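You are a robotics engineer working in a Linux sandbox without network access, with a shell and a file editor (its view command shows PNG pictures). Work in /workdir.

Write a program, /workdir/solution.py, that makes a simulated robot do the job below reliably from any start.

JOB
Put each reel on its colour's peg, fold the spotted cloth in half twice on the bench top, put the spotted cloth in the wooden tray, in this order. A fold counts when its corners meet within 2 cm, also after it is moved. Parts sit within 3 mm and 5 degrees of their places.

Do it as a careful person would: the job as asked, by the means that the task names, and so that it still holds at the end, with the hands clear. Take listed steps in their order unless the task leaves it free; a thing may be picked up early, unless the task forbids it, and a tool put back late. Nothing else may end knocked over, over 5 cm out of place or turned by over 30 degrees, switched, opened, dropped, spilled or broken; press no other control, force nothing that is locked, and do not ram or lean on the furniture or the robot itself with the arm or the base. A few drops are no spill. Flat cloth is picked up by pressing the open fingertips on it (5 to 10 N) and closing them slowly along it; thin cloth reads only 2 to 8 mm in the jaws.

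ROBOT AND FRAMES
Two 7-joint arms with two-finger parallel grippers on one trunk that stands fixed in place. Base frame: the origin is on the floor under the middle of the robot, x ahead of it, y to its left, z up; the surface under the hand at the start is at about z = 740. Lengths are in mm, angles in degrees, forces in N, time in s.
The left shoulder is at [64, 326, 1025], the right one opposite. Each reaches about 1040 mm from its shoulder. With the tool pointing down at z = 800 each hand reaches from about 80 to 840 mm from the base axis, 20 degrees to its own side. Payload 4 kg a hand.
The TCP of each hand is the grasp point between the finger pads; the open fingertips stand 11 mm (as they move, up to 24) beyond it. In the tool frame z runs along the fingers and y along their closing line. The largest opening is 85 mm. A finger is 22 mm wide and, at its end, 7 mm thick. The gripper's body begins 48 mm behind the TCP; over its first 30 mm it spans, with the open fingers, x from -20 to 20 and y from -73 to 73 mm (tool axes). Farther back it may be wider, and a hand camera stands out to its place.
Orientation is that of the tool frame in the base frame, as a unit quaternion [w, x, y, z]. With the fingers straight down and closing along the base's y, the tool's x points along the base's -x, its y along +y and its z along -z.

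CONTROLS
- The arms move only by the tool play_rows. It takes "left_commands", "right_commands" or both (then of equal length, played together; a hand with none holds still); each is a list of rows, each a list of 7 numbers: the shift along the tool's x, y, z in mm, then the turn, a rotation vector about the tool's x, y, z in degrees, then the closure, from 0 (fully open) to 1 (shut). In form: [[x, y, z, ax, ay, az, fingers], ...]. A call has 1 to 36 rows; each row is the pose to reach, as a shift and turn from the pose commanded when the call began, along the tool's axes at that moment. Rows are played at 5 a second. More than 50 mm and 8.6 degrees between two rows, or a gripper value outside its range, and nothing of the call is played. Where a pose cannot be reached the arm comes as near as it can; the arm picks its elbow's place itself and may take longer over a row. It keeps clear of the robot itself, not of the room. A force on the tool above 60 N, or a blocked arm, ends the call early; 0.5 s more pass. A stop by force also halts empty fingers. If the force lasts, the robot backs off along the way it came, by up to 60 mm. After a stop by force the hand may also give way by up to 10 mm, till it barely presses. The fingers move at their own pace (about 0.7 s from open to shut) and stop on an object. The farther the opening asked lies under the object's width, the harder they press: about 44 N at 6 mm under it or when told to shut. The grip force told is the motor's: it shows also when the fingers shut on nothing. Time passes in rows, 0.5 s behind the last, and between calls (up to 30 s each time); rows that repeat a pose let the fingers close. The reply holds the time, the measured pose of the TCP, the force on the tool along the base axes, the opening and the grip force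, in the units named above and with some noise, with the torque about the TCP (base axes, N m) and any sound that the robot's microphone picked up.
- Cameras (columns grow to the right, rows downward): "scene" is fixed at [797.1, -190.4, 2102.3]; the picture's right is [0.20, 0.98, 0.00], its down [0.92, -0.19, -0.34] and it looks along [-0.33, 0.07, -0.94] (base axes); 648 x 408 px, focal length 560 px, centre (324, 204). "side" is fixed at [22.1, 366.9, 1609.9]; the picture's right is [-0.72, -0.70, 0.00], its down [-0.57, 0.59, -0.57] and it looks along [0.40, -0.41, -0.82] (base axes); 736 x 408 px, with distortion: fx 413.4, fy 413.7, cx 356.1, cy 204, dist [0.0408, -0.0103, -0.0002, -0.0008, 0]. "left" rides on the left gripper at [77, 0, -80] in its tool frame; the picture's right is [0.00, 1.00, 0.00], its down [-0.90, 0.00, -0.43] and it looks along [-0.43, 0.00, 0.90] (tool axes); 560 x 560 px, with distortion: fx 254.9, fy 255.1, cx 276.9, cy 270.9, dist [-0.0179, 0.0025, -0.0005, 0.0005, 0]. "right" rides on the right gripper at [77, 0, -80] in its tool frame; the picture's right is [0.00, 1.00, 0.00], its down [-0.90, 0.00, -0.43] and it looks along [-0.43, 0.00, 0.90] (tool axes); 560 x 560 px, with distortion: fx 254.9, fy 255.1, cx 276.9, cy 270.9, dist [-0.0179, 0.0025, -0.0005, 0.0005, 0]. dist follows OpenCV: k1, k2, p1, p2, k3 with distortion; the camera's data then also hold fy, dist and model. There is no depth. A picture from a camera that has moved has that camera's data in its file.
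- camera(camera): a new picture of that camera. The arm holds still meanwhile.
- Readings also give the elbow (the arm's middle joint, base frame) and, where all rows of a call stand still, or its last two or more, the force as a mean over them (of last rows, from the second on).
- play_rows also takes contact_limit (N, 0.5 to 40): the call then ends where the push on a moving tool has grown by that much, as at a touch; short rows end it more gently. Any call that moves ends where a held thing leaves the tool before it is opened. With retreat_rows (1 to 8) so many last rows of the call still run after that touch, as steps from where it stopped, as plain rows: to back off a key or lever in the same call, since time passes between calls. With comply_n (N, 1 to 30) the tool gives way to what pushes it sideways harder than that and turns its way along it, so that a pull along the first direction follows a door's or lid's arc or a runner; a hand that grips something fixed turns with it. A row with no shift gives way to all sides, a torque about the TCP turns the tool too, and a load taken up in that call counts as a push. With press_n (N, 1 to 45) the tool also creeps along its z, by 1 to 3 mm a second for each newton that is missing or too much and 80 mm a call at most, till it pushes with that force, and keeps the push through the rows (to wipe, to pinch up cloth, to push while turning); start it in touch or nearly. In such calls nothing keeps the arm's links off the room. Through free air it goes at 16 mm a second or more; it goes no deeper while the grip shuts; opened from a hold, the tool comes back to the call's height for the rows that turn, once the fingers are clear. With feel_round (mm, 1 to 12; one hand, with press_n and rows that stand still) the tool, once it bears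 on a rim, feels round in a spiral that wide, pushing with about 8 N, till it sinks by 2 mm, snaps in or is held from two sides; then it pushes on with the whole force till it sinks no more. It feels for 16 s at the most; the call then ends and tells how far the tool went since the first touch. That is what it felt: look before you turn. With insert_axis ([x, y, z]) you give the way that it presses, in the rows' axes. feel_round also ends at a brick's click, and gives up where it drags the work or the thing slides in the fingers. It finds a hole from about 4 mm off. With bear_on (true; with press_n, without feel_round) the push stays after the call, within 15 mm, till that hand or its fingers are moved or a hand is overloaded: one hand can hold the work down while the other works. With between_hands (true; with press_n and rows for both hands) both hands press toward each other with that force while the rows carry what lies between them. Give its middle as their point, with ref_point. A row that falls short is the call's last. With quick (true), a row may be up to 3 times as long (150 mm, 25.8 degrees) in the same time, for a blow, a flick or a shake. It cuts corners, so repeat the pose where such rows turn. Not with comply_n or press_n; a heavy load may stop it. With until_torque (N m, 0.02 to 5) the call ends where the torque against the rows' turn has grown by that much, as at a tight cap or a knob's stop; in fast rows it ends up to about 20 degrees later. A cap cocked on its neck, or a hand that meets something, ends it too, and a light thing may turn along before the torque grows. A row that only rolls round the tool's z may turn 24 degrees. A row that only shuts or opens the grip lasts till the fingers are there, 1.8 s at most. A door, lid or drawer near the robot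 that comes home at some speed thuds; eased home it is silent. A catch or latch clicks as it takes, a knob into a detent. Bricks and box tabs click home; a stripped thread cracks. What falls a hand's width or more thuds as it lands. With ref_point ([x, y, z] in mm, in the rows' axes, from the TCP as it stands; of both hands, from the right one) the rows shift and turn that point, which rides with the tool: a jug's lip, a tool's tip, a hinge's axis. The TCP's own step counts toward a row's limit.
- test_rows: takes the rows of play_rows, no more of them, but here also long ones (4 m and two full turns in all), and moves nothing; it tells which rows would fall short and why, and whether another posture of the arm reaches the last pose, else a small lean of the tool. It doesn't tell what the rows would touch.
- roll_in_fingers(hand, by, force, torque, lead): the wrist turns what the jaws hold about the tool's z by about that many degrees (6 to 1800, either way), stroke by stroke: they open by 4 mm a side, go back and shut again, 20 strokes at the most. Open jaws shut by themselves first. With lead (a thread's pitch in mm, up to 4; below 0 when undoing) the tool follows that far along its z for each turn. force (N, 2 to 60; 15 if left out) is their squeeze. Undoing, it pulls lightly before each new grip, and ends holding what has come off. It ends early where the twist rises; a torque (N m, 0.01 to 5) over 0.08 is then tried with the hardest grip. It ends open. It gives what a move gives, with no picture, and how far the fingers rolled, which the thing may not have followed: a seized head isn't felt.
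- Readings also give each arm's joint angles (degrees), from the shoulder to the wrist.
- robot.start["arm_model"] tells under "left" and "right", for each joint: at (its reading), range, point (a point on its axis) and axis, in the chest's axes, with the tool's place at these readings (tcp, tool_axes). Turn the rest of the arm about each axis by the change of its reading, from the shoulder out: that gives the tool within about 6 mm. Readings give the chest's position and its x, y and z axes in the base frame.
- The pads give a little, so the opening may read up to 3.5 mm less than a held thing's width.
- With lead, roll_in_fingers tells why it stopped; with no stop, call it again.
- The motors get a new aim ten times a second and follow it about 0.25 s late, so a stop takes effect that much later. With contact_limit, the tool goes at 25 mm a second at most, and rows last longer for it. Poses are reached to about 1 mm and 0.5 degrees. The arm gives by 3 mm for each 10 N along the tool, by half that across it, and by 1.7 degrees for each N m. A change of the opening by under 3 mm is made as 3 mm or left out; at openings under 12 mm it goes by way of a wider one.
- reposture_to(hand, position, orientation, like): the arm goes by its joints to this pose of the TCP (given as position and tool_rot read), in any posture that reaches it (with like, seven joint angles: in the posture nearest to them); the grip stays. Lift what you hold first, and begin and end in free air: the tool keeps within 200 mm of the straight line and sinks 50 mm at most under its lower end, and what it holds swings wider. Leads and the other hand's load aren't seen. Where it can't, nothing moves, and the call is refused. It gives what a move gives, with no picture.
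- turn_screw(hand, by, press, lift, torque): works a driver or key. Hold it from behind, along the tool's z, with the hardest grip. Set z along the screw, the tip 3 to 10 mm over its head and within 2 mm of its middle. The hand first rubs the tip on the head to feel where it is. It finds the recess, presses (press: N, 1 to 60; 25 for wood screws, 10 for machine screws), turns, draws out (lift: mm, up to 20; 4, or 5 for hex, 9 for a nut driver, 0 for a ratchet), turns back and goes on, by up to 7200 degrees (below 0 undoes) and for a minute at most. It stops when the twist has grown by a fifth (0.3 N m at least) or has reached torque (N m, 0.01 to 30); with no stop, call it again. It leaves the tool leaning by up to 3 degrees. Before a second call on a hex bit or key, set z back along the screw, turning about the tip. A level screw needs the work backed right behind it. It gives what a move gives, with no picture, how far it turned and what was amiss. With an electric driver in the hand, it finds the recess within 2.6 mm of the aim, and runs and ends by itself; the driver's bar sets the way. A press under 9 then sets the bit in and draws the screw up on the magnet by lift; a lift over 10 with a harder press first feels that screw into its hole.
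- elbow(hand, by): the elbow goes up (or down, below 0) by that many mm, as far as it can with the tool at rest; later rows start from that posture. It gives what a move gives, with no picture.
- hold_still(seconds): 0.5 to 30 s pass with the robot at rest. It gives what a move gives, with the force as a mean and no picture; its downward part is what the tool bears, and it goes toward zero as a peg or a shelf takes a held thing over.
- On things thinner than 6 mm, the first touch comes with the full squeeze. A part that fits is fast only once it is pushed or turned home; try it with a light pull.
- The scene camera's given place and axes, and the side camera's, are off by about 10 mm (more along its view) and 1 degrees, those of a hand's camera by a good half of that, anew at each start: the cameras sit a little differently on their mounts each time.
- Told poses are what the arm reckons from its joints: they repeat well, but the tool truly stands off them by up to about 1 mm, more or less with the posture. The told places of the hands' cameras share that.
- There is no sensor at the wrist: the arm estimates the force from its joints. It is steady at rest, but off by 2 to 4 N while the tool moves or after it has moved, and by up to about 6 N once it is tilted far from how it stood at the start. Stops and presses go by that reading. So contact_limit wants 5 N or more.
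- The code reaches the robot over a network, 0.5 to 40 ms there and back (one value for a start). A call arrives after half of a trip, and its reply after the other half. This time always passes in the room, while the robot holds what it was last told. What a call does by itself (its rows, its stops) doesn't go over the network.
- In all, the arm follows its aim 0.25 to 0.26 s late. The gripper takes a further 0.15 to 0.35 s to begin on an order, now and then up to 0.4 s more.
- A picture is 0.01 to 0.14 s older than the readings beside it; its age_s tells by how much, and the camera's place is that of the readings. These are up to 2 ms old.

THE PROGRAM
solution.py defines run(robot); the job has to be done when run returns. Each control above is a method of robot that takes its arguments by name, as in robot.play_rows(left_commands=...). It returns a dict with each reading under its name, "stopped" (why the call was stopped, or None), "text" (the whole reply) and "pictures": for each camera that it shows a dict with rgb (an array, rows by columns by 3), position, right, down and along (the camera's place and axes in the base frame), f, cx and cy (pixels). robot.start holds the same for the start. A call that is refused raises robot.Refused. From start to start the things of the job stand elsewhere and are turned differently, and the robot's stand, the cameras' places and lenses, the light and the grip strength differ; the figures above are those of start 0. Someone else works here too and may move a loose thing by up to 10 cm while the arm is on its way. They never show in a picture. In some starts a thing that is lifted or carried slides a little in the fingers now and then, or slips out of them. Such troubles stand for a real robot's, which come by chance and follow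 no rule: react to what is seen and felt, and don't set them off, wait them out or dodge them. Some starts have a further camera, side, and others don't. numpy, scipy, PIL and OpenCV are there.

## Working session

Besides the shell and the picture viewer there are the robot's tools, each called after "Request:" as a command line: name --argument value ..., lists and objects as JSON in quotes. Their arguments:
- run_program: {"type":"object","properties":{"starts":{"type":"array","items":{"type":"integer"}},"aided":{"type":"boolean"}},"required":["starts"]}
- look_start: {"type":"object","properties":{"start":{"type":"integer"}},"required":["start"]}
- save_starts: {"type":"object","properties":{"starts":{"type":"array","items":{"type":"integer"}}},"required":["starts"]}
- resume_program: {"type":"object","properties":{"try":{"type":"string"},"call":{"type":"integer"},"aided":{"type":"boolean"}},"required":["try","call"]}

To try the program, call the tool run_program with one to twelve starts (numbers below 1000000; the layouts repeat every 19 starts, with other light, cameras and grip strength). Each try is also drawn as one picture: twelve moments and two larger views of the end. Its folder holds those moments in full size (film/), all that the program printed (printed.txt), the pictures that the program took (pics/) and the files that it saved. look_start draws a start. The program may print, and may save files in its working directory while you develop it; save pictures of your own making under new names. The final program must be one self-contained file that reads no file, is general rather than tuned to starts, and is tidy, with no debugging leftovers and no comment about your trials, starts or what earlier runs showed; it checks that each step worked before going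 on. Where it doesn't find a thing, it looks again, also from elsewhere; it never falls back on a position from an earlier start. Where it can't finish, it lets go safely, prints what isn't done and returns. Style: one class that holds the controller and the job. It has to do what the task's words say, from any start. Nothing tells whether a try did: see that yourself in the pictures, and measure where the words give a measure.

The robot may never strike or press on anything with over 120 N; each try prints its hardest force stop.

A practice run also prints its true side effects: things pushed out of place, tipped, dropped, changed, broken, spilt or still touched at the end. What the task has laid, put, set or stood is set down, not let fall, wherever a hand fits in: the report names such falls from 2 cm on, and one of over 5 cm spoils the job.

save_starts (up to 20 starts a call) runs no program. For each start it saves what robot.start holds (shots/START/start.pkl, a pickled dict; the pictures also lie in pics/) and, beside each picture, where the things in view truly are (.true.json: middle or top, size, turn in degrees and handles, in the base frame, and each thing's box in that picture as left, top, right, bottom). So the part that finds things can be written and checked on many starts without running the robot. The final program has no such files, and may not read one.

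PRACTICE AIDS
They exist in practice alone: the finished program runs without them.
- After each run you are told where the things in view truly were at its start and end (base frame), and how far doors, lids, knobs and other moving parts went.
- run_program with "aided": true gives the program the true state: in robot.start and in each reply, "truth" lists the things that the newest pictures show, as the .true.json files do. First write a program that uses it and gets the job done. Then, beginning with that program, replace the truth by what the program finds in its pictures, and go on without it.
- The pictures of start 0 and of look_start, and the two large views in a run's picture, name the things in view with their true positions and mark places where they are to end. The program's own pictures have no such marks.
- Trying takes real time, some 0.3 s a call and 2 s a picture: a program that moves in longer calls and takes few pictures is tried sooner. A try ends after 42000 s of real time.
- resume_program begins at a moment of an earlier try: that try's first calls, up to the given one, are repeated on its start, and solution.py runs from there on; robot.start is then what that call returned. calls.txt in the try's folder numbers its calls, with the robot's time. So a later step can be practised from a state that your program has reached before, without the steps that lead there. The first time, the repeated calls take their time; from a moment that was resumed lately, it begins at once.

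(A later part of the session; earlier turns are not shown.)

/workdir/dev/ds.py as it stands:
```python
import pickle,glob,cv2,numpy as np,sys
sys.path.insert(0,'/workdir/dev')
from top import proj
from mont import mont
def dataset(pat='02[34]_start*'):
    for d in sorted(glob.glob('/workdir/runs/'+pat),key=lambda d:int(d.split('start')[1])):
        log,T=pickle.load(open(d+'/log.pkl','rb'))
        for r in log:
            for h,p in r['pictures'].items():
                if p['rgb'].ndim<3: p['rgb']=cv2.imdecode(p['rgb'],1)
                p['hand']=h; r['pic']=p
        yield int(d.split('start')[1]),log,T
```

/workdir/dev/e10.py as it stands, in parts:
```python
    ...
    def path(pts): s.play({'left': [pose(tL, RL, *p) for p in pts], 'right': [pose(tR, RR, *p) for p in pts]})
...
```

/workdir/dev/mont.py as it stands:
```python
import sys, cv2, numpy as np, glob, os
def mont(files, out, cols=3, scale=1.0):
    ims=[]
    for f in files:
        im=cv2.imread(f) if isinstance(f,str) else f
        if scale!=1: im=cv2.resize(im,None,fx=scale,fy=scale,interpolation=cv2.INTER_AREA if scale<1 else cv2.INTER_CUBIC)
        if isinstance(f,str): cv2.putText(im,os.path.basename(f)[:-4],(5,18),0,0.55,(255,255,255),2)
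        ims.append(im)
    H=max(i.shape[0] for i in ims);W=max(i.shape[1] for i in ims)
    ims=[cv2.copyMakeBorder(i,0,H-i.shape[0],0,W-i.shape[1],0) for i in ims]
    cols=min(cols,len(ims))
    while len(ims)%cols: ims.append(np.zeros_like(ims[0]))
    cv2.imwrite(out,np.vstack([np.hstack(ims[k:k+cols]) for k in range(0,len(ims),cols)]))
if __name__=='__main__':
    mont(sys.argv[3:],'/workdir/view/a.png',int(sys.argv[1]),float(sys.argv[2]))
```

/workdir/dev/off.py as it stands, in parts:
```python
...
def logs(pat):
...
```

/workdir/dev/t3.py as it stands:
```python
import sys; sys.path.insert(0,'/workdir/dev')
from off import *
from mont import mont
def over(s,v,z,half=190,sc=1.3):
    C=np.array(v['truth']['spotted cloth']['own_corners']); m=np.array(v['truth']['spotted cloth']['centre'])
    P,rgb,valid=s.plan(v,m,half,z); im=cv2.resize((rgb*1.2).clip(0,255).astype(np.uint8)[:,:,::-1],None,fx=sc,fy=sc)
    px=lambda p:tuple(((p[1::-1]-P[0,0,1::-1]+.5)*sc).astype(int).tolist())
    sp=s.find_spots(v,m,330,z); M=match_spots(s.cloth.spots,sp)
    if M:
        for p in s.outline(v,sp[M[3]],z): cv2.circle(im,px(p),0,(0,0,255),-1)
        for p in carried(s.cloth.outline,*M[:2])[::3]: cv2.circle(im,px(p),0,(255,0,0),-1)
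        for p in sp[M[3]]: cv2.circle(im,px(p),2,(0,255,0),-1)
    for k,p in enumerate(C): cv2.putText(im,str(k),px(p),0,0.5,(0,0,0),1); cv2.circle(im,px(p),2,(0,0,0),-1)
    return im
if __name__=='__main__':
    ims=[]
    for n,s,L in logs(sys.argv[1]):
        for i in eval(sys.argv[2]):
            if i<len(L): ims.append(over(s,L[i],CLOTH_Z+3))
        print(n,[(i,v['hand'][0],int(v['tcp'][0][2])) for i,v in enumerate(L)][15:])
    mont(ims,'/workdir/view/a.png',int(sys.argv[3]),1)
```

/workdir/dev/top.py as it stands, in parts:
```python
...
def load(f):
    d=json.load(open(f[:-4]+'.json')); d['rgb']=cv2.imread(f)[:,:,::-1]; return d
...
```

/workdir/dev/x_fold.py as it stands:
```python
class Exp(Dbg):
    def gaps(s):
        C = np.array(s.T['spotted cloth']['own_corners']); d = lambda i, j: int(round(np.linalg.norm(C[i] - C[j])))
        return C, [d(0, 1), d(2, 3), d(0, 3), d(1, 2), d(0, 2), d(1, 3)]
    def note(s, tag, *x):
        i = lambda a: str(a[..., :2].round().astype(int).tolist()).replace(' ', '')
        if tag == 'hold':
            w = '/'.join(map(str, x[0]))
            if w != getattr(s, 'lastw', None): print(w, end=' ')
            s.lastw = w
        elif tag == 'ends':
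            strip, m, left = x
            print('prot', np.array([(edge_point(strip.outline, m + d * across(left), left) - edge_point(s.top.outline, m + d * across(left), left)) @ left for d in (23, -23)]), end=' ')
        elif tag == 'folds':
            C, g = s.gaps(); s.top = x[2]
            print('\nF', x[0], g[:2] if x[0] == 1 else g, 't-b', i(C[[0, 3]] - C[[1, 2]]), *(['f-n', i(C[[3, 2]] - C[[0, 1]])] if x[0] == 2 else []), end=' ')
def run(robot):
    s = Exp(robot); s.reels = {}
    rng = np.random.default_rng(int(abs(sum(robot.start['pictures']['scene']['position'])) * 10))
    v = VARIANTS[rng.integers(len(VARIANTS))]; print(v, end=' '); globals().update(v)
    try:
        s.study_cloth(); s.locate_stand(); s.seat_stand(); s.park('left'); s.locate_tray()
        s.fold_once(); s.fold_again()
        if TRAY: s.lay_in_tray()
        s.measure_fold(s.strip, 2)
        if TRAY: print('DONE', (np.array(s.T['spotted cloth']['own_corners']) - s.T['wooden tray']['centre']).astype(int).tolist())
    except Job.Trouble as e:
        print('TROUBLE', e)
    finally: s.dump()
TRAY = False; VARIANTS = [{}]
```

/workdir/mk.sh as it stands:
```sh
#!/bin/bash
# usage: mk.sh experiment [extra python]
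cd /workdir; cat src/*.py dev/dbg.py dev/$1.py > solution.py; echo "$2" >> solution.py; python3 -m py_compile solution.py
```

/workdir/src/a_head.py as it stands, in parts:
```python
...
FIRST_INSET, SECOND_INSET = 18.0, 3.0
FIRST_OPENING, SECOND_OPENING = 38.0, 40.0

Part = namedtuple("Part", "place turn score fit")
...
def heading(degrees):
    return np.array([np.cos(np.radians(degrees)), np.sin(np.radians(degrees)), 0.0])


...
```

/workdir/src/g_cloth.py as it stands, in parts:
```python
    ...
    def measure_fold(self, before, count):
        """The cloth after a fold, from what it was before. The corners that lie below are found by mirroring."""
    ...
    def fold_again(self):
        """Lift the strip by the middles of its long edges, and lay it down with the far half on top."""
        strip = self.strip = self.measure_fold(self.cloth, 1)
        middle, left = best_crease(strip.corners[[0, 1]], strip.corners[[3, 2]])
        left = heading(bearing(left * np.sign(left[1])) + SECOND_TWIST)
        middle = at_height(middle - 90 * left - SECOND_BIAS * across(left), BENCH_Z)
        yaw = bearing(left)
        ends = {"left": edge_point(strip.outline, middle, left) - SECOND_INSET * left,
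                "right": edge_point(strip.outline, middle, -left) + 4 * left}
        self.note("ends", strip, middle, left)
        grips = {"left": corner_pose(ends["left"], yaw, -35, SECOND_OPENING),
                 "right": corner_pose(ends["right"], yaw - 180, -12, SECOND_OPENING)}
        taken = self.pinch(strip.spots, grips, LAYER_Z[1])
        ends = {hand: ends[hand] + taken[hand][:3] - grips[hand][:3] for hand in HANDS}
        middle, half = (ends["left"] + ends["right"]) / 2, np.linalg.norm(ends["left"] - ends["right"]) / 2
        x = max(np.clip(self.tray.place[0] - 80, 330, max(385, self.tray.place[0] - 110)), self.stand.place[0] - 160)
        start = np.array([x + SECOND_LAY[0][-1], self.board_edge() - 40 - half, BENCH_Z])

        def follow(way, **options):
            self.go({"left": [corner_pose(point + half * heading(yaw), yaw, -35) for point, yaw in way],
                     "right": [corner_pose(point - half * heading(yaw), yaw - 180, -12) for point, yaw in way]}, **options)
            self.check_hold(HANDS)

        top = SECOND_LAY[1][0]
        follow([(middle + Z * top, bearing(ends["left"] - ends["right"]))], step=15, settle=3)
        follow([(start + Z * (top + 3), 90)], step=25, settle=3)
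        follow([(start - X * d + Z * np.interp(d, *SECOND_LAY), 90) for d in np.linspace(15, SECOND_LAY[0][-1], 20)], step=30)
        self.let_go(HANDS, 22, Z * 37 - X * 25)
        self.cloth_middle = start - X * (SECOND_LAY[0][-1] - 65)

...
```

View /workdir/view/a.png

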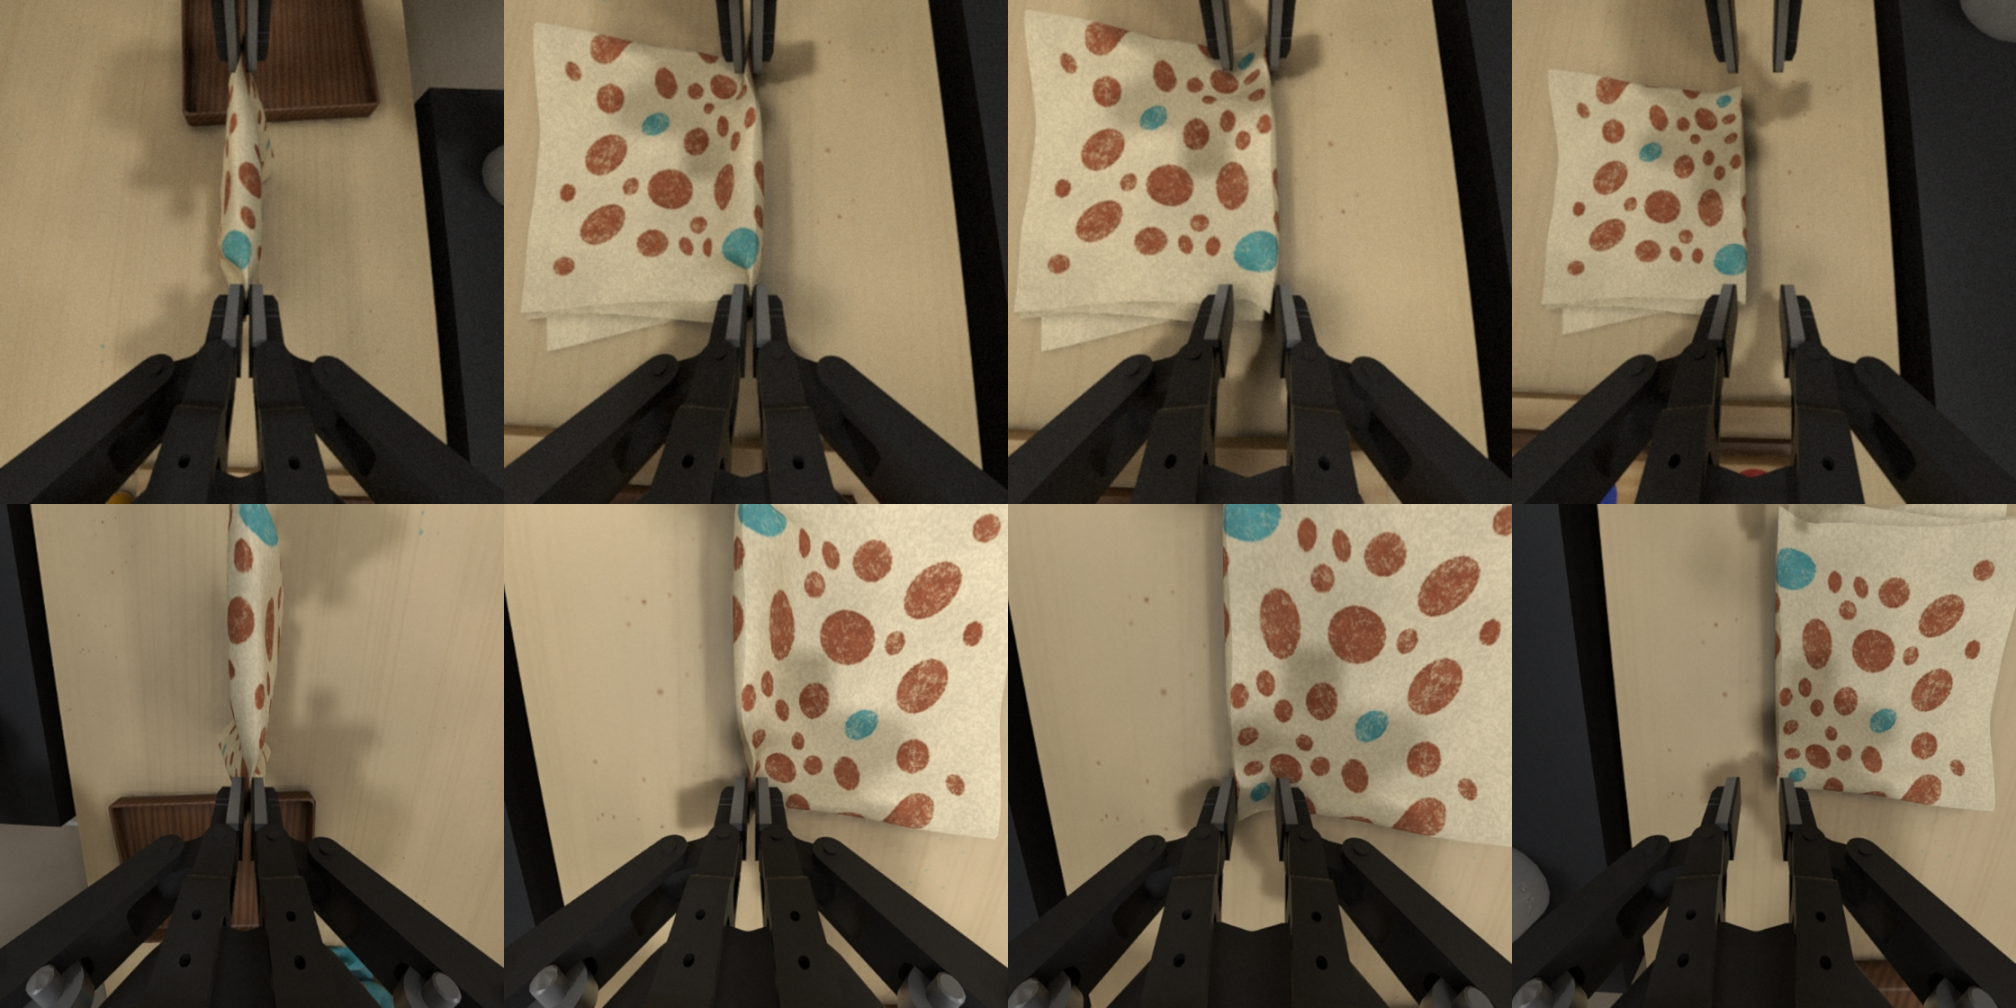

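```bash
cd /workdir; python3 dev/t3.py '039_start[05]' '(26,28,29)' 3 >/dev/null; python3 - <<'E'
import sys; sys.path.insert(0,'dev')
from off import *
for n,s,L in logs('039*'):
    print(n, L[26]['truth']['spotted cloth']['own_corners'], L[26]['tcp'][0], L[27]['tcp'][0])
E
```

```text
0 [[259.0, -67.0, 743.0], [266.0, -74.0, 741.0], [566.0, -69.0, 741.0], [560.0, -69.0, 744.0]] [409.5 -64.9 824.9] [ 416.3 -234.   823.9]
1 [[293.0, -216.0, 743.0], [301.0, -225.0, 741.0], [601.0, -219.0, 741.0], [593.0, -217.0, 744.0]] [ 448.3 -216.8  824.8] [ 454.1 -385.1  823.6]
2 [[296.0, -164.0, 743.0], [303.0, -170.0, 741.0], [602.0, -165.0, 741.0], [597.0, -164.0, 744.0]] [ 450.6 -159.9  824.3] [ 456.1 -330.5  823.4]
3 [[259.0, -163.0, 743.0], [265.0, -169.0, 741.0], [566.0, -167.0, 741.0], [559.0, -167.0, 744.0]] [ 412.2 -161.9  825. ] [ 415.9 -331.3  824.1]
5 [[260.0, -162.0, 743.0], [268.0, -167.0, 741.0], [569.0, -168.0, 741.0], [560.0, -167.0, 744.0]] [ 414.2 -160.4  825. ] [ 421.  -327.7  823.8]
6 [[256.0, -164.0, 743.0], [263.0, -170.0, 741.0], [564.0, -166.0, 741.0], [556.0, -166.0, 744.0]] [ 414.5 -161.2  825.1] [ 419.3 -326.6  823.8]
7 [[259.0, -113.0, 743.0], [265.0, -119.0, 741.0], [565.0, -116.0, 741.0], [559.0, -116.0, 744.0]] [ 416.2 -111.3  825.8] [ 422.6 -280.2  823.7]
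18 [[347.0, -211.0, 743.0], [355.0, -219.0, 741.0], [655.0, -218.0, 741.0], [647.0, -218.0, 744.0]] [ 502.  -211.8  823.4] [ 504.4 -381.7  824.2]
```

View /workdir/view/a.png

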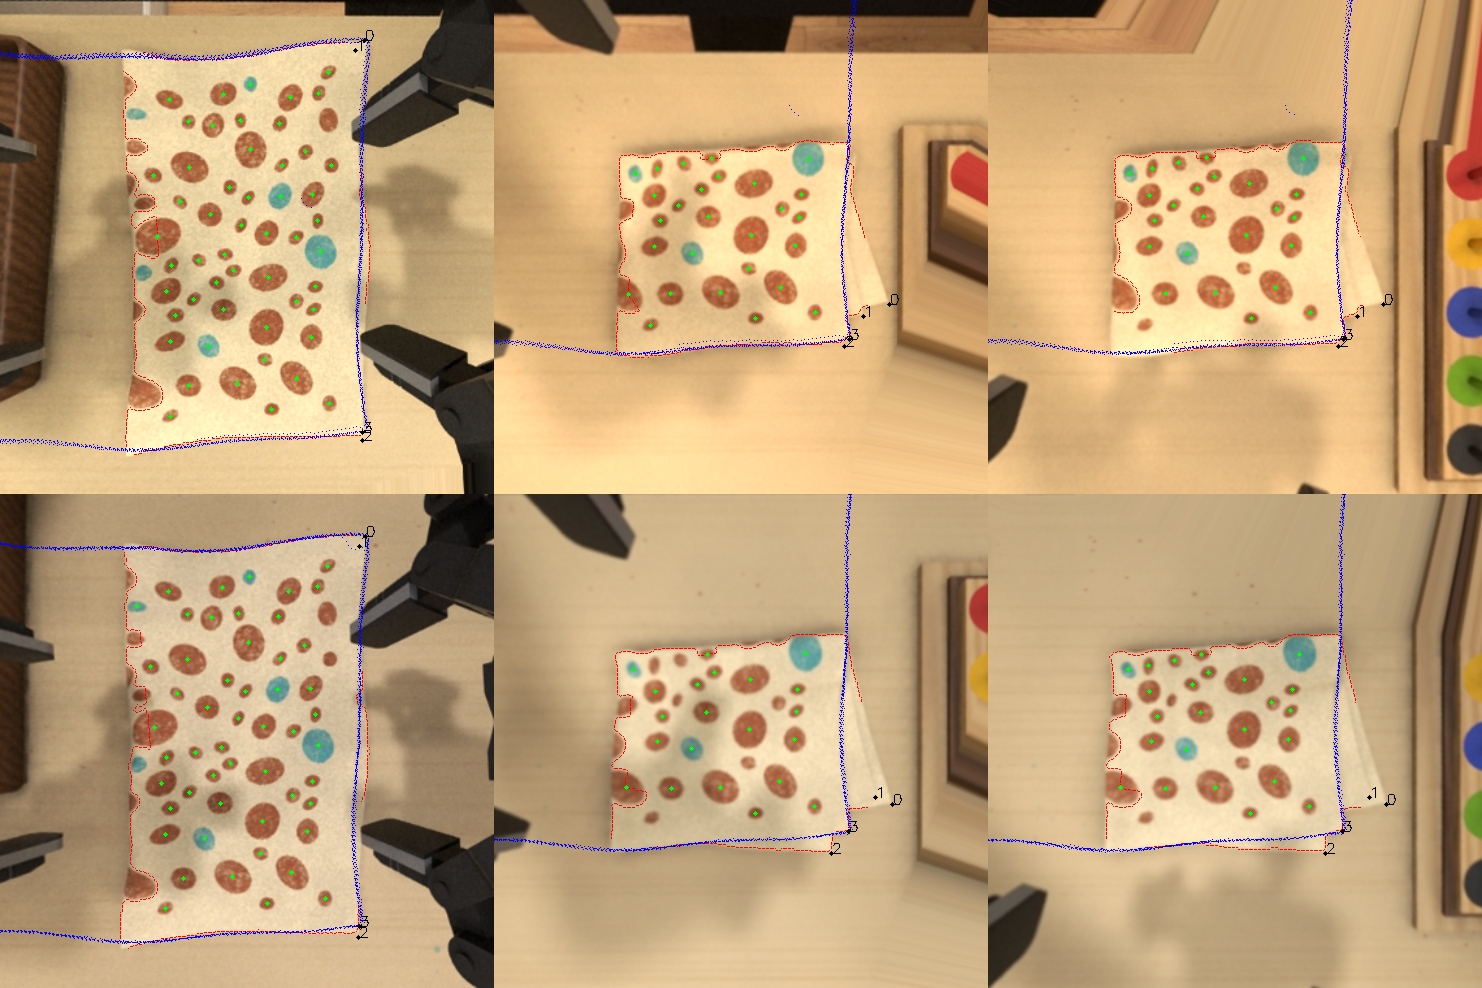

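```bash
cd /workdir; ls shots | tr '\n' ' '; python3 - <<'E'
p='src/g_cloth.py'; t=open(p).read()
t=t.replace('''left, 0.0''','''left, 0.0''')
t=t.replace(', -35, SECOND_OPENING)',', -SECOND_TILT, SECOND_OPENING)').replace('heading(yaw), yaw, -35)','heading(yaw), yaw, -SECOND_TILT)')
open(p,'w').write(t)
p='src/a_head.py'; t=open(p).read()
t=t.replace('FIRST_OPENING, SECOND_OPENING = 38.0, 40.0','FIRST_OPENING, SECOND_OPENING = 38.0, 40.0\nSECOND_TILT = 35.0')
open(p,'w').write(t)
p='dev/x_fold.py'; t=open(p).read()
t=t.replace('''    rng = np.random.default_rng(int(abs(sum(robot.start['pictures']['scene']['position'])) * 10))
    v = VARIANTS[rng.integers(len(VARIANTS))]; print(v, end=' '); globals().update(v)
''','''    key = round(float(np.dot(robot.start['pictures']['scene']['position'], [1, 3, 7])), 1)
    v = VARIANTS[KEYS.get(key, 0) % len(VARIANTS)]; print(*v.values(), '|', end=' '); globals().update({ALIAS.get(k, k): x for k, x in v.items()})
''').replace("TRAY = False;","""ALIAS = dict(B='SECOND_BIAS', T='SECOND_TWIST', TILT='SECOND_TILT', I='SECOND_INSET', W='SECOND_OPENING')
KEYS = {}; TRUE = False
TRAY = False;""")
t=t.replace('''    def note(s, tag''','''    def measure_fold(s, before, count):
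        c = super().measure_fold(before, count)
        return c._replace(corners=s.gaps()[0]) if TRUE else c
    def note(s, tag''')
t=t.replace("""print('\\nF', x[0], g[:2] if x[0] == 1 else g,""","""print('\\nF', x[0], g[:2] if x[0] == 1 else (max(g), int(s.T['spotted cloth']['top_z'] - 740)),""")
t=t.replace("""if x[0] == 2 else []), end=' ')""","""if x[0] == 2 else ['e', ((x[1] - C).mean(0))[:2]]), end=' ')""")
open(p,'w').write(t)
E
cat > dev/keys.py <<'E'
import sys,pickle,numpy as np
print('KEYS =',{round(float(np.dot(pickle.load(open(f'/workdir/shots/{n}/start.pkl','rb'))['pictures']['scene']['position'],[1,3,7])),1):i for i,n in enumerate(sys.argv[1:])})
E
S="0 1 2 3 5 6 7 8 9 11 12 13"
./mk.sh x_fold "$(python3 dev/keys.py $S); TRUE=True; VARIANTS=[dict(B=b,T=t,TILT=a,I=i) for a,i in ((35,6),(20,3),(0,14)) for b,t in ((4,1.1),(7,0.2))]"; tail -1 solution.py
```

```text
0 1 10 11 12 13 14 15 16 17 18 19 2 20 21 22 23 24 25 26 27 28 29 3 30 31 32 33 34 35 36 37 4 48 5 6 7 8 9 KEYS = {14942.0: 0, 12720.8: 1, 12896.2: 2, 14658.0: 3, 13068.0: 4, 12450.9: 5, 13656.3: 6, 13332.9: 7, 15228.5: 8, 11857.0: 9, 11617.1: 10, 12052.2: 11}; TRUE=True; VARIANTS=[dict(B=b,T=t,TILT=a,I=i) for a,i in ((35,6),(20,3),(0,14)) for b,t in ((4,1.1),(7,0.2))]
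```

Request:
run_program --starts '[0,1,2,3,5,6,7,8,9,11,12,13]' --aided true

```text
start 0: the program ran to its end; ended at 168 s after 89 calls; force stops 0; side effects: none; picture: runs/041_start0/film.png
truly, at the start (base frame, mm): red waxed thread reel middle [431.0, 271.0, 769.0], turned -25.0 degrees; yellow waxed thread reel middle [553.0, 245.0, 769.0], turned -90.0 degrees; blue waxed thread reel middle [354.0, 322.0, 754.0], turned 174.0 degrees; green waxed thread reel middle [299.0, 238.0, 769.0], turned -101.0 degrees; black waxed thread reel middle [426.0, 216.0, 769.0], turned -104.0 degrees; spotted cloth middle [501.0, -94.0, 741.0], its own corners [[370.0, 112.0, 741.0], [327.0, -248.0, 741.0], [624.0, -292.0, 741.0], [667.0, 68.0, 742.0]], 100% lying open; bench top top [635.0, -155.0, 740.0], turned -90.0 degrees; sewing tray top [391.0, -423.0, 745.0], turned -95.0 degrees; reel board middle [435.0, 200.0, 747.0], turned -90.0 degrees; reel stand middle [435.0, 160.0, 771.0], turned -90.0 degrees; wooden tray middle [391.0, -423.0, 752.0], turned -95.0 degrees
truly, at the end (base frame, mm): red waxed thread reel middle [431.0, 271.0, 769.0], turned -25.0 degrees; yellow waxed thread reel middle [553.0, 245.0, 769.0], turned -90.0 degrees; blue waxed thread reel middle [354.0, 322.0, 754.0], turned 174.0 degrees; green waxed thread reel middle [299.0, 238.0, 769.0], turned -101.0 degrees; black waxed thread reel middle [426.0, 216.0, 769.0], turned -104.0 degrees; spotted cloth middle [389.0, -8.0, 744.0], its own corners [[463.0, 87.0, 741.0], [459.0, 82.0, 743.0], [460.0, 74.0, 744.0], [428.0, 85.0, 748.0]], 28% lying open; bench top top [635.0, -155.0, 740.0], turned -90.0 degrees; sewing tray top [391.0, -423.0, 745.0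], turned -95.0 degrees; reel stand middle [435.0, 160.0, 771.0], turned -90.0 degrees; reel board middle [435.0, 200.0, 747.0], turned -90.0 degrees; wooden tray middle [391.0, -423.0, 752.0], turned -95.0 degrees
4 1.1 35 6 | 2.0/2.4 
F 1 [10, 7] t-b [[-7,7],[-6,3]] e [-2.2  2.2] prot [4.3 6.9] 2.8/5.2 2.8/5.6 
F 2 (36, 24) t-b [[4,5],[-32,11]] f-n [[-35,-2],[1,-8]]

start 1: the program ran to its end; ended at 174 s after 87 calls; force stops 0; side effects: none; picture: runs/041_start1/film.png
truly, at the start (base frame, mm): red waxed thread reel middle [313.0, 4.0, 754.0], turned -89.0 degrees; yellow waxed thread reel middle [478.0, 118.0, 769.0], turned -160.0 degrees; blue waxed thread reel middle [329.0, 127.0, 760.0], turned -171.0 degrees; green waxed thread reel middle [423.0, 154.0, 764.0], turned 129.0 degrees; black waxed thread reel middle [534.0, 74.0, 769.0], turned -113.0 degrees; spotted cloth middle [568.0, -244.0, 741.0], its own corners [[479.0, -20.0, 757.0], [368.0, -361.0, 741.0], [650.0, -462.0, 741.0], [761.0, -118.0, 742.0]], 100% lying open; bench top top [685.0, -305.0, 740.0], turned -90.0 degrees; sewing tray top [491.0, -572.0, 745.0], turned -90.0 degrees; reel stand middle [485.0, 10.0, 771.0], turned -90.0 degrees; reel board middle [485.0, 50.0, 747.0], turned -90.0 degrees; wooden tray middle [491.0, -572.0, 752.0], turned -90.0 degrees
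truly, at the end (base frame, mm): red waxed thread reel middle [313.0, 4.0, 754.0], turned -89.0 degrees; yellow waxed thread reel middle [478.0, 118.0, 769.0], turned -160.0 degrees; blue waxed thread reel middle [329.0, 127.0, 760.0], turned -171.0 degrees; green waxed thread reel middle [423.0, 154.0, 764.0], turned 129.0 degrees; black waxed thread reel middle [534.0, 74.0, 769.0], turned -113.0 degrees; spotted cloth middle [443.0, -169.0, 746.0], its own corners [[525.0, -84.0, 741.0], [518.0, -86.0, 743.0], [519.0, -88.0, 744.0], [506.0, -93.0, 749.0]], 26% lying open; bench top top [685.0, -305.0, 740.0], turned -90.0 degrees; sewing tray top [491.0, -572.0, 745.0], turned -90.0 degrees; reel stand middle [485.0, 10.0, 771.0], turned -90.0 degrees; reel board middle [485.0, 50.0, 747.0], turned -90.0 degrees; wooden tray middle [491.0, -572.0, 752.0], turned -90.0 degrees
7 0.2 35 6 | 2.4/2.4 
F 1 [15, 12] t-b [[-13,8],[-11,4]] e [-1.8  1.5] prot [1.8 5.1] 3.6/2.8 
F 2 (22, 24) t-b [[7,2],[-13,-5]] f-n [[-19,-9],[1,-2]]

start 2: the program ran to its end; ended at 170 s after 91 calls; force stops 0; side effects: none; picture: runs/041_start2/film.png
truly, at the start (base frame, mm): red waxed thread reel middle [485.0, 145.0, 769.0], turned -90.0 degrees; yellow waxed thread reel middle [603.0, 145.0, 769.0], turned -90.0 degrees; blue waxed thread reel middle [363.0, 168.0, 769.0], turned 83.0 degrees; green waxed thread reel middle [375.0, 111.0, 769.0], turned -101.0 degrees; black waxed thread reel middle [437.0, 156.0, 769.0], turned -53.0 degrees; spotted cloth middle [536.0, -180.0, 741.0], its own corners [[422.0, 33.0, 756.0], [350.0, -319.0, 741.0], [641.0, -385.0, 741.0], [714.0, -32.0, 742.0]], 100% lying open; bench top top [685.0, -255.0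, 740.0], turned -90.0 degrees; sewing tray top [494.0, -509.0, 745.0], turned -94.0 degrees; reel stand middle [485.0, 60.0, 771.0], turned -90.0 degrees; reel board middle [485.0, 100.0, 747.0], turned -90.0 degrees; wooden tray middle [494.0, -509.0, 752.0], turned -94.0 degrees
truly, at the end (base frame, mm): red waxed thread reel middle [485.0, 145.0, 769.0], turned -90.0 degrees; yellow waxed thread reel middle [603.0, 145.0, 769.0], turned -90.0 degrees; blue waxed thread reel middle [363.0, 168.0, 769.0], turned 83.0 degrees; green waxed thread reel middle [375.0, 111.0, 769.0], turned -101.0 degrees; black waxed thread reel middle [437.0, 156.0, 769.0], turned -53.0 degrees; spotted cloth middle [444.0, -108.0, 744.0], its own corners [[525.0, -19.0, 741.0], [518.0, -23.0, 743.0], [517.0, -29.0, 744.0], [493.0, -15.0, 747.0]], 27% lying open; bench top top [685.0, -255.0, 740.0], turned -90.0 degrees; sewing tray top [494.0, -509.0, 745.0], turned -94.0 degrees; reel stand middle [485.0, 60.0, 771.0], turned -90.0 degrees; reel board middle [485.0, 100.0, 747.0], turned -90.0 degrees; wooden tray middle [494.0, -509.0, 752.0], turned -94.0 degrees
4 1.1 20 3 | 2.5/6.0 2.5/2.5 
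F 1 [9, 6] t-b [[-7,6],[-5,1]] e [-0.3 -0.8] prot [4.3 7.7] 3.5/3.5 4.0/4.0 
F 2 (33, 21) t-b [[7,4],[-24,14]] f-n [[-32,4],[-1,-6]]

start 3: the program ran to its end; ended at 156 s after 87 calls; force stops 0; side effects: none; picture: runs/041_start3/film.png
truly, at the start (base frame, mm): red waxed thread reel middle [385.0, 145.0, 769.0], turned -90.0 degrees; yellow waxed thread reel middle [543.0, 57.0, 760.0], turned -76.0 degrees; blue waxed thread reel middle [217.0, 138.0, 754.0], turned -93.0 degrees; green waxed thread reel middle [313.0, 200.0, 760.0], turned -44.0 degrees; black waxed thread reel middle [444.0, 145.0, 769.0], turned -90.0 degrees; spotted cloth middle [462.0, -204.0, 741.0], its own corners [[321.0, -5.0, 741.0], [295.0, -366.0, 741.0], [594.0, -396.0, 741.0], [620.0, -35.0, 742.0]], 100% lying open; bench top top [585.0, -255.0, 740.0], turned -90.0 degrees; sewing tray top [384.0, -513.0, 745.0], turned -85.0 degrees; reel stand middle [385.0, 60.0, 771.0], turned -90.0 degrees; reel board middle [385.0, 100.0, 747.0], turned -90.0 degrees; wooden tray middle [384.0, -513.0, 752.0], turned -85.0 degrees
truly, at the end (base frame, mm): red waxed thread reel middle [385.0, 145.0, 769.0], turned -90.0 degrees; yellow waxed thread reel middle [543.0, 57.0, 760.0], turned -76.0 degrees; blue waxed thread reel middle [217.0, 138.0, 754.0], turned -93.0 degrees; green waxed thread reel middle [313.0, 200.0, 760.0], turned -44.0 degrees; black waxed thread reel middle [444.0, 145.0, 769.0], turned -90.0 degrees; spotted cloth middle [388.0, -112.0, 744.0], its own corners [[458.0, -17.0, 741.0], [459.0, -22.0, 743.0], [459.0, -29.0, 744.0], [429.0, -19.0, 748.0]], 27% lying open; bench top top [585.0, -255.0, 740.0], turned -90.0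 degrees; sewing tray top [384.0, -513.0, 745.0], turned -85.0 degrees; reel stand middle [385.0, 60.0, 771.0], turned -90.0 degrees; reel board middle [385.0, 100.0, 747.0], turned -90.0 degrees; wooden tray middle [384.0, -513.0, 752.0], turned -85.0 degrees
7 0.2 20 3 | 2.2/2.2 
F 1 [10, 8] t-b [[-7,7],[-7,0]] e [-1.6  1.9] prot [4.6 7.7] 3.3/4.1 3.3/3.7 3.3/4.1 
F 2 (32, 22) t-b [[-1,5],[-30,10]] f-n [[-29,-2],[0,-7]]

start 5: the program ran to its end; ended at 143 s after 79 calls; force stops 1, the hardest at 62 N; side effects: cover cloth is still touched; picture: runs/041_start5/film.png
truly, at the start (base frame, mm): red waxed thread reel middle [266.0, 134.0, 769.0], turned -95.0 degrees; yellow waxed thread reel middle [543.0, 94.0, 760.0], turned 155.0 degrees; blue waxed thread reel middle [252.0, 218.0, 755.0], turned -180.0 degrees; green waxed thread reel middle [361.0, 220.0, 754.0], turned -11.0 degrees; black waxed thread reel middle [444.0, 145.0, 769.0], turned -90.0 degrees; spotted cloth middle [450.0, -199.0, 741.0], its own corners [[318.0, 7.0, 741.0], [276.0, -354.0, 741.0], [573.0, -397.0, 741.0], [615.0, -37.0, 742.0]], 100% lying open; bench top top [585.0, -255.0, 740.0], turned -90.0 degrees; sewing tray top [329.0, -539.0, 745.0], turned -91.0 degrees; reel stand middle [385.0, 60.0, 771.0], turned -90.0 degrees; reel board middle [385.0, 100.0, 747.0], turned -90.0 degrees; wooden tray middle [329.0, -539.0, 752.0], turned -91.0 degrees
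truly, at the end (base frame, mm): red waxed thread reel middle [266.0, 134.0, 769.0], turned -95.0 degrees; yellow waxed thread reel middle [543.0, 94.0, 760.0], turned 155.0 degrees; blue waxed thread reel middle [252.0, 218.0, 755.0], turned -180.0 degrees; green waxed thread reel middle [361.0, 220.0, 754.0], turned -11.0 degrees; black waxed thread reel middle [444.0, 145.0, 769.0], turned -90.0 degrees; spotted cloth middle [486.0, -93.0, 797.0], its own corners [[504.0, 8.0, 741.0], [468.0, -75.0, 741.0], [557.0, -72.0, 741.0], [506.0, 12.0, 753.0]], 16% lying open; bench top top [585.0, -255.0, 740.0], turned -90.0 degrees; sewing tray top [329.0, -539.0, 745.0], turned -91.0 degrees; reel stand middle [385.0, 60.0, 771.0], turned -90.0 degrees; reel board middle [385.0, 100.0, 747.0], turned -90.0 degrees; wooden tray middle [329.0, -539.0, 752.0], turned -91.0 degrees
4 1.1 0 14 | 2.3/2.3 
F 1 [9, 8] t-b [[-6,6],[-7,0]] e [-0.1  2.3] prot [4.7 8. ] 2.3/3.6 TROUBLE a move ended early (stopped in row 11 (left hand): the force on the tool passed its limit at 62 N (the readings are from after the stop) (hand on the other arm); the commanded pose is now the measured one)

start 6: the program ran to its end; ended at 146 s after 78 calls; force stops 0; side effects: cover cloth is still touched; picture: runs/041_start6/film.png
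truly, at the start (base frame, mm): red waxed thread reel middle [439.0, 184.0, 769.0], turned -25.0 degrees; yellow waxed thread reel middle [553.0, 145.0, 769.0], turned -90.0 degrees; blue waxed thread reel middle [304.0, 109.0, 769.0], turned 94.0 degrees; green waxed thread reel middle [272.0, 217.0, 754.0], turned 14.0 degrees; black waxed thread reel middle [412.0, 125.0, 769.0], turned 111.0 degrees; spotted cloth middle [511.0, -200.0, 741.0], its own corners [[408.0, 19.0, 752.0], [318.0, -330.0, 741.0], [607.0, -412.0, 741.0], [696.0, -61.0, 742.0]], 100% lying open; bench top top [635.0, -255.0, 740.0], turned -90.0 degrees; sewing tray top [445.0, -515.0, 745.0], turned -90.0 degrees; reel board middle [435.0, 100.0, 747.0], turned -90.0 degrees; reel stand middle [435.0, 60.0, 771.0], turned -90.0 degrees; wooden tray middle [445.0, -515.0, 752.0], turned -90.0 degrees
truly, at the end (base frame, mm): red waxed thread reel middle [439.0, 184.0, 769.0], turned -25.0 degrees; yellow waxed thread reel middle [553.0, 145.0, 769.0], turned -90.0 degrees; blue waxed thread reel middle [304.0, 109.0, 769.0], turned 94.0 degrees; green waxed thread reel middle [272.0, 217.0, 754.0], turned 14.0 degrees; black waxed thread reel middle [412.0, 125.0, 769.0], turned 111.0 degrees; spotted cloth middle [658.0, -167.0, 798.0], its own corners [[642.0, -53.0, 741.0], [569.0, -136.0, 741.0], [624.0, -124.0, 741.0], [718.0, -61.0, 763.0]], 18% lying open; bench top top [635.0, -255.0, 740.0], turned -90.0 degrees; sewing tray top [445.0, -515.0, 745.0], turned -90.0 degrees; reel stand middle [435.0, 60.0, 771.0], turned -90.0 degrees; reel board middle [435.0, 100.0, 747.0], turned -90.0 degrees; wooden tray middle [445.0, -515.0, 752.0], turned -90.0 degrees
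7 0.2 0 14 | 2.0/2.4 
F 1 [10, 6] t-b [[-5,8],[-5,0]] e [1.9 2. ] prot [4.1 7.7] 2.4/4.1 TROUBLE a move ended early (stopped in row 13 (left hand): the arm was blocked (hand on the other arm); the commanded pose is now the measured one)

start 7: the program ran to its end; ended at 164 s after 87 calls; force stops 1, the hardest at 60 N; side effects: none; picture: runs/041_start7/film.png
truly, at the start (base frame, mm): red waxed thread reel middle [440.0, 265.0, 754.0], turned -6.0 degrees; yellow waxed thread reel middle [528.0, 189.0, 769.0], turned -165.0 degrees; blue waxed thread reel middle [279.0, 239.0, 760.0], turned 156.0 degrees; green waxed thread reel middle [380.0, 263.0, 754.0], turned 176.0 degrees; black waxed thread reel middle [426.0, 162.0, 769.0], turned 82.0 degrees; spotted cloth middle [489.0, -204.0, 744.0], its own corners [[398.0, 21.0, 741.0], [292.0, -326.0, 742.0], [571.0, -411.0, 746.0], [681.0, -77.0, 742.0]], 100% lying open; bench top top [635.0, -205.0, 740.0], turned -90.0 degrees; sewing tray top [470.0, -455.0, 745.0], turned -87.0 degrees; reel board middle [435.0, 150.0, 747.0], turned -90.0 degrees; reel stand middle [435.0, 110.0, 771.0], turned -90.0 degrees; wooden tray middle [470.0, -455.0, 752.0], turned -87.0 degrees
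truly, at the end (base frame, mm): red waxed thread reel middle [440.0, 265.0, 754.0], turned -6.0 degrees; yellow waxed thread reel middle [528.0, 189.0, 769.0], turned -165.0 degrees; blue waxed thread reel middle [279.0, 239.0, 760.0], turned 156.0 degrees; green waxed thread reel middle [380.0, 263.0, 754.0], turned 176.0 degrees; black waxed thread reel middle [426.0, 162.0, 769.0], turned 82.0 degrees; spotted cloth middle [442.0, -56.0, 744.0], its own corners [[512.0, 40.0, 741.0], [517.0, 27.0, 743.0], [516.0, 26.0, 744.0], [496.0, 34.0, 748.0]], 27% lying open; bench top top [635.0, -205.0, 740.0], turned -90.0 degrees; sewing tray top [470.0, -455.0, 745.0], turned -87.0 degrees; reel stand middle [435.0, 110.0, 771.0], turned -90.0 degrees; reel board middle [435.0, 150.0, 747.0], turned -90.0 degrees; wooden tray middle [470.0, -455.0, 752.0], turned -87.0 degrees
4 1.1 35 6 | 2.5/2.5 
F 1 [10, 8] t-b [[-7,7],[-7,1]] e [ 1.1 -0. ] prot [5. 8.] 2.9/4.0 
F 2 (23, 30) t-b [[-5,13],[-20,8]] f-n [[-16,-6],[-1,-1]]

start 8: the program ran to its end; ended at 168 s after 88 calls; force stops 0; side effects: none; picture: runs/041_start8/film.png
truly, at the start (base frame, mm): red waxed thread reel middle [442.0, 280.0, 769.0], turned 138.0 degrees; yellow waxed thread reel middle [602.0, 228.0, 754.0], turned -92.0 degrees; blue waxed thread reel middle [255.0, 270.0, 754.0], turned 96.0 degrees; green waxed thread reel middle [343.0, 266.0, 769.0], turned -67.0 degrees; black waxed thread reel middle [520.0, 238.0, 769.0], turned -38.0 degrees; spotted cloth middle [524.0, -117.0, 741.0], its own corners [[456.0, 114.0, 748.0], [314.0, -217.0, 742.0], [590.0, -321.0, 772.0], [728.0, -9.0, 742.0]], 100% lying open; bench top top [635.0, -155.0, 740.0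], turned -90.0 degrees; sewing tray top [436.0, -404.0, 745.0], turned -102.0 degrees; reel board middle [435.0, 200.0, 747.0], turned -90.0 degrees; reel stand middle [435.0, 160.0, 771.0], turned -90.0 degrees; wooden tray middle [436.0, -404.0, 752.0], turned -102.0 degrees
truly, at the end (base frame, mm): red waxed thread reel middle [442.0, 280.0, 769.0], turned 138.0 degrees; yellow waxed thread reel middle [602.0, 228.0, 754.0], turned -92.0 degrees; blue waxed thread reel middle [255.0, 270.0, 754.0], turned 96.0 degrees; green waxed thread reel middle [343.0, 266.0, 769.0], turned -67.0 degrees; black waxed thread reel middle [520.0, 238.0, 769.0], turned -38.0 degrees; spotted cloth middle [411.0, 4.0, 744.0], its own corners [[486.0, 92.0, 741.0], [481.0, 87.0, 743.0], [471.0, 98.0, 743.0], [465.0, 97.0, 748.0]], 27% lying open; bench top top [635.0, -155.0, 740.0], turned -90.0 degrees; sewing tray top [436.0, -404.0, 745.0], turned -102.0 degrees; reel stand middle [435.0, 160.0, 771.0], turned -90.0 degrees; reel board middle [435.0, 200.0, 747.0], turned -90.0 degrees; wooden tray middle [436.0, -404.0, 752.0], turned -102.0 degrees
7 0.2 35 6 | 2.4/2.4 
F 1 [9, 7] t-b [[-6,6],[-6,0]] e [2.3 1.4] prot [4.6 8.3] 3.2/4.1 3.5/4.3 
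F 2 (23, 20) t-b [[5,5],[-6,-1]] f-n [[-21,5],[-10,11]]

start 9: the program ran to its end; ended at 163 s after 87 calls; force stops 0; side effects: none; picture: runs/041_start9/film.png
truly, at the start (base frame, mm): red waxed thread reel middle [490.0, 263.0, 769.0], turned 51.0 degrees; yellow waxed thread reel middle [606.0, 226.0, 769.0], turned -14.0 degrees; blue waxed thread reel middle [352.0, 268.0, 769.0], turned 127.0 degrees; green waxed thread reel middle [426.0, 245.0, 769.0], turned -90.0 degrees; black waxed thread reel middle [544.0, 245.0, 769.0], turned -90.0 degrees; spotted cloth middle [543.0, -103.0, 742.0], its own corners [[418.0, 106.0, 741.0], [366.0, -253.0, 741.0], [648.0, -301.0, 753.0], [713.0, 54.0, 742.0]], 100% lying open; bench top top [685.0, -155.0, 740.0], turned -90.0 degrees; sewing tray top [520.0, -401.0, 745.0], turned -80.0 degrees; reel stand middle [485.0, 160.0, 771.0], turned -90.0 degrees; reel board middle [485.0, 200.0, 747.0], turned -90.0 degrees
truly, at the end (base frame, mm): red waxed thread reel middle [490.0, 263.0, 769.0], turned 51.0 degrees; yellow waxed thread reel middle [606.0, 226.0, 769.0], turned -14.0 degrees; blue waxed thread reel middle [352.0, 268.0, 769.0], turned 127.0 degrees; green waxed thread reel middle [426.0, 245.0, 769.0], turned -90.0 degrees; black waxed thread reel middle [544.0, 245.0, 769.0], turned -90.0 degrees; spotted cloth middle [460.0, -11.0, 746.0], its own corners [[549.0, 68.0, 741.0], [544.0, 65.0, 743.0], [533.0, 64.0, 744.0], [524.0, 76.0, 747.0]], 26% lying open; bench top top [685.0, -155.0, 740.0], turned -90.0 degrees; sewing tray top [520.0, -401.0, 745.0], turned -80.0 degrees; reel stand middle [485.0, 160.0, 771.0], turned -90.0 degrees; reel board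 middle [485.0, 200.0, 747.0], turned -90.0 degrees; wooden tray middle [520.0, -401.0, 752.0], turned -80.0 degrees
4 1.1 20 3 | 2.2/1.5 2.2/1.9 
F 1 [15, 15] t-b [[-14,4],[-13,7]] e [-20.3  -8.1] prot [2.1 4.8] 3.0/1.9 
F 2 (27, 24) t-b [[5,3],[-9,12]] f-n [[-25,8],[-11,-1]]

start 11: the program ran to its end; ended at 164 s after 88 calls; force stops 0; side effects: none; picture: runs/041_start11/film.png
truly, at the start (base frame, mm): red waxed thread reel middle [594.0, 208.0, 760.0], turned -68.0 degrees; yellow waxed thread reel middle [595.0, 116.0, 760.0], turned -104.0 degrees; blue waxed thread reel middle [256.0, 176.0, 754.0], turned -81.0 degrees; green waxed thread reel middle [276.0, 131.0, 760.0], turned -98.0 degrees; black waxed thread reel middle [451.0, 188.0, 769.0], turned -44.0 degrees; spotted cloth middle [455.0, -145.0, 741.0], its own corners [[301.0, 44.0, 741.0], [300.0, -319.0, 741.0], [600.0, -327.0, 741.0], [601.0, 35.0, 742.0]], 100% lying open; bench top top [635.0, -205.0, 740.0], turned -90.0 degrees; sewing tray top [405.0, -511.0, 745.0], turned -89.0 degrees; reel board middle [435.0, 150.0, 747.0], turned -90.0 degrees; reel stand middle [435.0, 110.0, 771.0], turned -90.0 degrees; wooden tray middle [405.0, -511.0, 752.0], turned -89.0 degrees
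truly, at the end (base frame, mm): red waxed thread reel middle [594.0, 208.0, 760.0], turned -68.0 degrees; yellow waxed thread reel middle [595.0, 116.0, 760.0], turned -104.0 degrees; blue waxed thread reel middle [256.0, 176.0, 754.0], turned -81.0 degrees; green waxed thread reel middle [276.0, 131.0, 760.0], turned -98.0 degrees; black waxed thread reel middle [451.0, 188.0, 769.0], turned -44.0 degrees; spotted cloth middle [388.0, -56.0, 744.0], its own corners [[462.0, 34.0, 741.0], [461.0, 30.0, 743.0], [463.0, 26.0, 744.0], [436.0, 36.0, 747.0]], 26% lying open; bench top top [635.0, -205.0, 740.0], turned -90.0 degrees; sewing tray top [405.0, -511.0, 745.0], turned -89.0 degrees; reel stand middle [435.0, 110.0, 771.0], turned -90.0 degrees; reel board middle [435.0, 150.0, 747.0], turned -90.0 degrees
7 0.2 20 3 | 2.4/2.4 
F 1 [10, 8] t-b [[-8,6],[-7,0]] e [1.1 0.7] prot [5.5 8.8] 3.6/3.6 3.2/3.6 3.6/3.6 
F 2 (29, 22) t-b [[1,4],[-27,10]] f-n [[-26,2],[2,-4]]

start 12: the program ran to its end; ended at 153 s after 78 calls; force stops 0; side effects: cover cloth is still touched; picture: runs/041_start12/film.png
truly, at the start (base frame, mm): red waxed thread reel middle [264.0, 166.0, 769.0], turned 9.0 degrees; yellow waxed thread reel middle [512.0, 160.0, 769.0], turned -104.0 degrees; blue waxed thread reel middle [276.0, 222.0, 769.0], turned 127.0 degrees; green waxed thread reel middle [414.0, 178.0, 769.0], turned 33.0 degrees; black waxed thread reel middle [387.0, 274.0, 754.0], turned -4.0 degrees; spotted cloth middle [454.0, -183.0, 741.0], its own corners [[326.0, 25.0, 741.0], [277.0, -335.0, 741.0], [574.0, -383.0, 741.0], [622.0, -24.0, 742.0]], 100% lying open; bench top top [585.0, -205.0, 740.0], turned -90.0 degrees; sewing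 tray top [357.0, -503.0, 745.0], turned -88.0 degrees; reel board middle [385.0, 150.0, 747.0], turned -90.0 degrees; reel stand middle [385.0, 110.0, 771.0], turned -90.0 degrees
truly, at the end (base frame, mm): red waxed thread reel middle [264.0, 166.0, 769.0], turned 9.0 degrees; yellow waxed thread reel middle [512.0, 160.0, 769.0], turned -104.0 degrees; blue waxed thread reel middle [276.0, 222.0, 769.0], turned 127.0 degrees; green waxed thread reel middle [414.0, 178.0, 769.0], turned 33.0 degrees; black waxed thread reel middle [387.0, 274.0, 754.0], turned -4.0 degrees; spotted cloth middle [415.0, -198.0, 743.0], its own corners [[274.0, -101.0, 741.0], [269.0, -115.0, 741.0], [560.0, -114.0, 741.0], [534.0, -104.0, 744.0]], 50% lying open; bench top top [585.0, -205.0, 740.0], turned -90.0 degrees; sewing tray top [357.0, -503.0, 745.0], turned -88.0 degrees; reel stand middle [385.0, 110.0, 771.0], turned -90.0 degrees; wooden tray middle [357.0, -503.0, 752.0], turned -88.0 degrees; reel board middle [385.0, 150.0, 747.0], turned -90.0 degrees; teal t-shirt middle [579.0, -696.0, 772.0], its own corners (two of the hem, then the upper outer ends) [[492.0, -703.0, 742.0], [564.0, -691.0, 741.0], [624.0, -794.0, 741.0], [520.0, -620.0, 741.0]], the middle of its top edge [666.0, -719.0, 742.0], 21% lying open
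4 1.1 0 14 | 2.3/2.3 
F 1 [10, 9] t-b [[-8,6],[-8,0]] e [-0.2  2.5] prot [5.4 8.7] 2.3/0.0 TROUBLE the cloth is not in the fingers

start 13: the program ran to its end; ended at 159 s after 78 calls; force stops 0; side effects: cover cloth is still touched; picture: runs/041_start13/film.png
truly, at the start (base frame, mm): red waxed thread reel middle [540.0, 95.0, 769.0], turned -34.0 degrees; yellow waxed thread reel middle [603.0, 95.0, 769.0], turned -90.0 degrees; blue waxed thread reel middle [367.0, 95.0, 769.0], turned -90.0 degrees; green waxed thread reel middle [442.0, 128.0, 769.0], turned 178.0 degrees; black waxed thread reel middle [644.0, 41.0, 760.0], turned 107.0 degrees; spotted cloth middle [553.0, -245.0, 741.0], its own corners [[476.0, -17.0, 758.0], [346.0, -352.0, 741.0], [623.0, -467.0, 741.0], [753.0, -130.0, 742.0]], 100% lying open; bench top top [685.0, -305.0, 740.0], turned -90.0 degrees; sewing tray top [441.0, -555.0, 745.0], turned -94.0 degrees; reel board middle [485.0, 50.0, 747.0], turned -90.0 degrees; reel stand middle [485.0, 10.0, 771.0], turned -90.0 degrees; wooden tray middle [441.0, -555.0, 752.0], turned -94.0 degrees
truly, at the end (base frame, mm): red waxed thread reel middle [540.0, 95.0, 769.0], turned -34.0 degrees; yellow waxed thread reel middle [603.0, 95.0, 769.0], turned -90.0 degrees; blue waxed thread reel middle [367.0, 95.0, 769.0], turned -90.0 degrees; green waxed thread reel middle [442.0, 128.0, 769.0], turned 178.0 degrees; black waxed thread reel middle [644.0, 41.0, 760.0], turned 107.0 degrees; spotted cloth middle [457.0, -303.0, 743.0], its own corners [[317.0, -203.0, 741.0], [315.0, -218.0, 741.0], [601.0, -218.0, 741.0], [575.0, -207.0, 744.0]], 50% lying open; bench top top [685.0, -305.0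, 740.0], turned -90.0 degrees; sewing tray top [441.0, -555.0, 745.0], turned -94.0 degrees; wooden tray middle [441.0, -555.0, 752.0], turned -94.0 degrees; reel stand middle [485.0, 10.0, 771.0], turned -90.0 degrees; reel board middle [485.0, 50.0, 747.0], turned -90.0 degrees
7 0.2 0 14 | 1.9/2.2 
F 1 [11, 10] t-b [[-9,7],[-9,2]] e [-2.3  3.4] prot [3.6 6.4] 2.2/0.0 TROUBLE the cloth is not in the fingers
```

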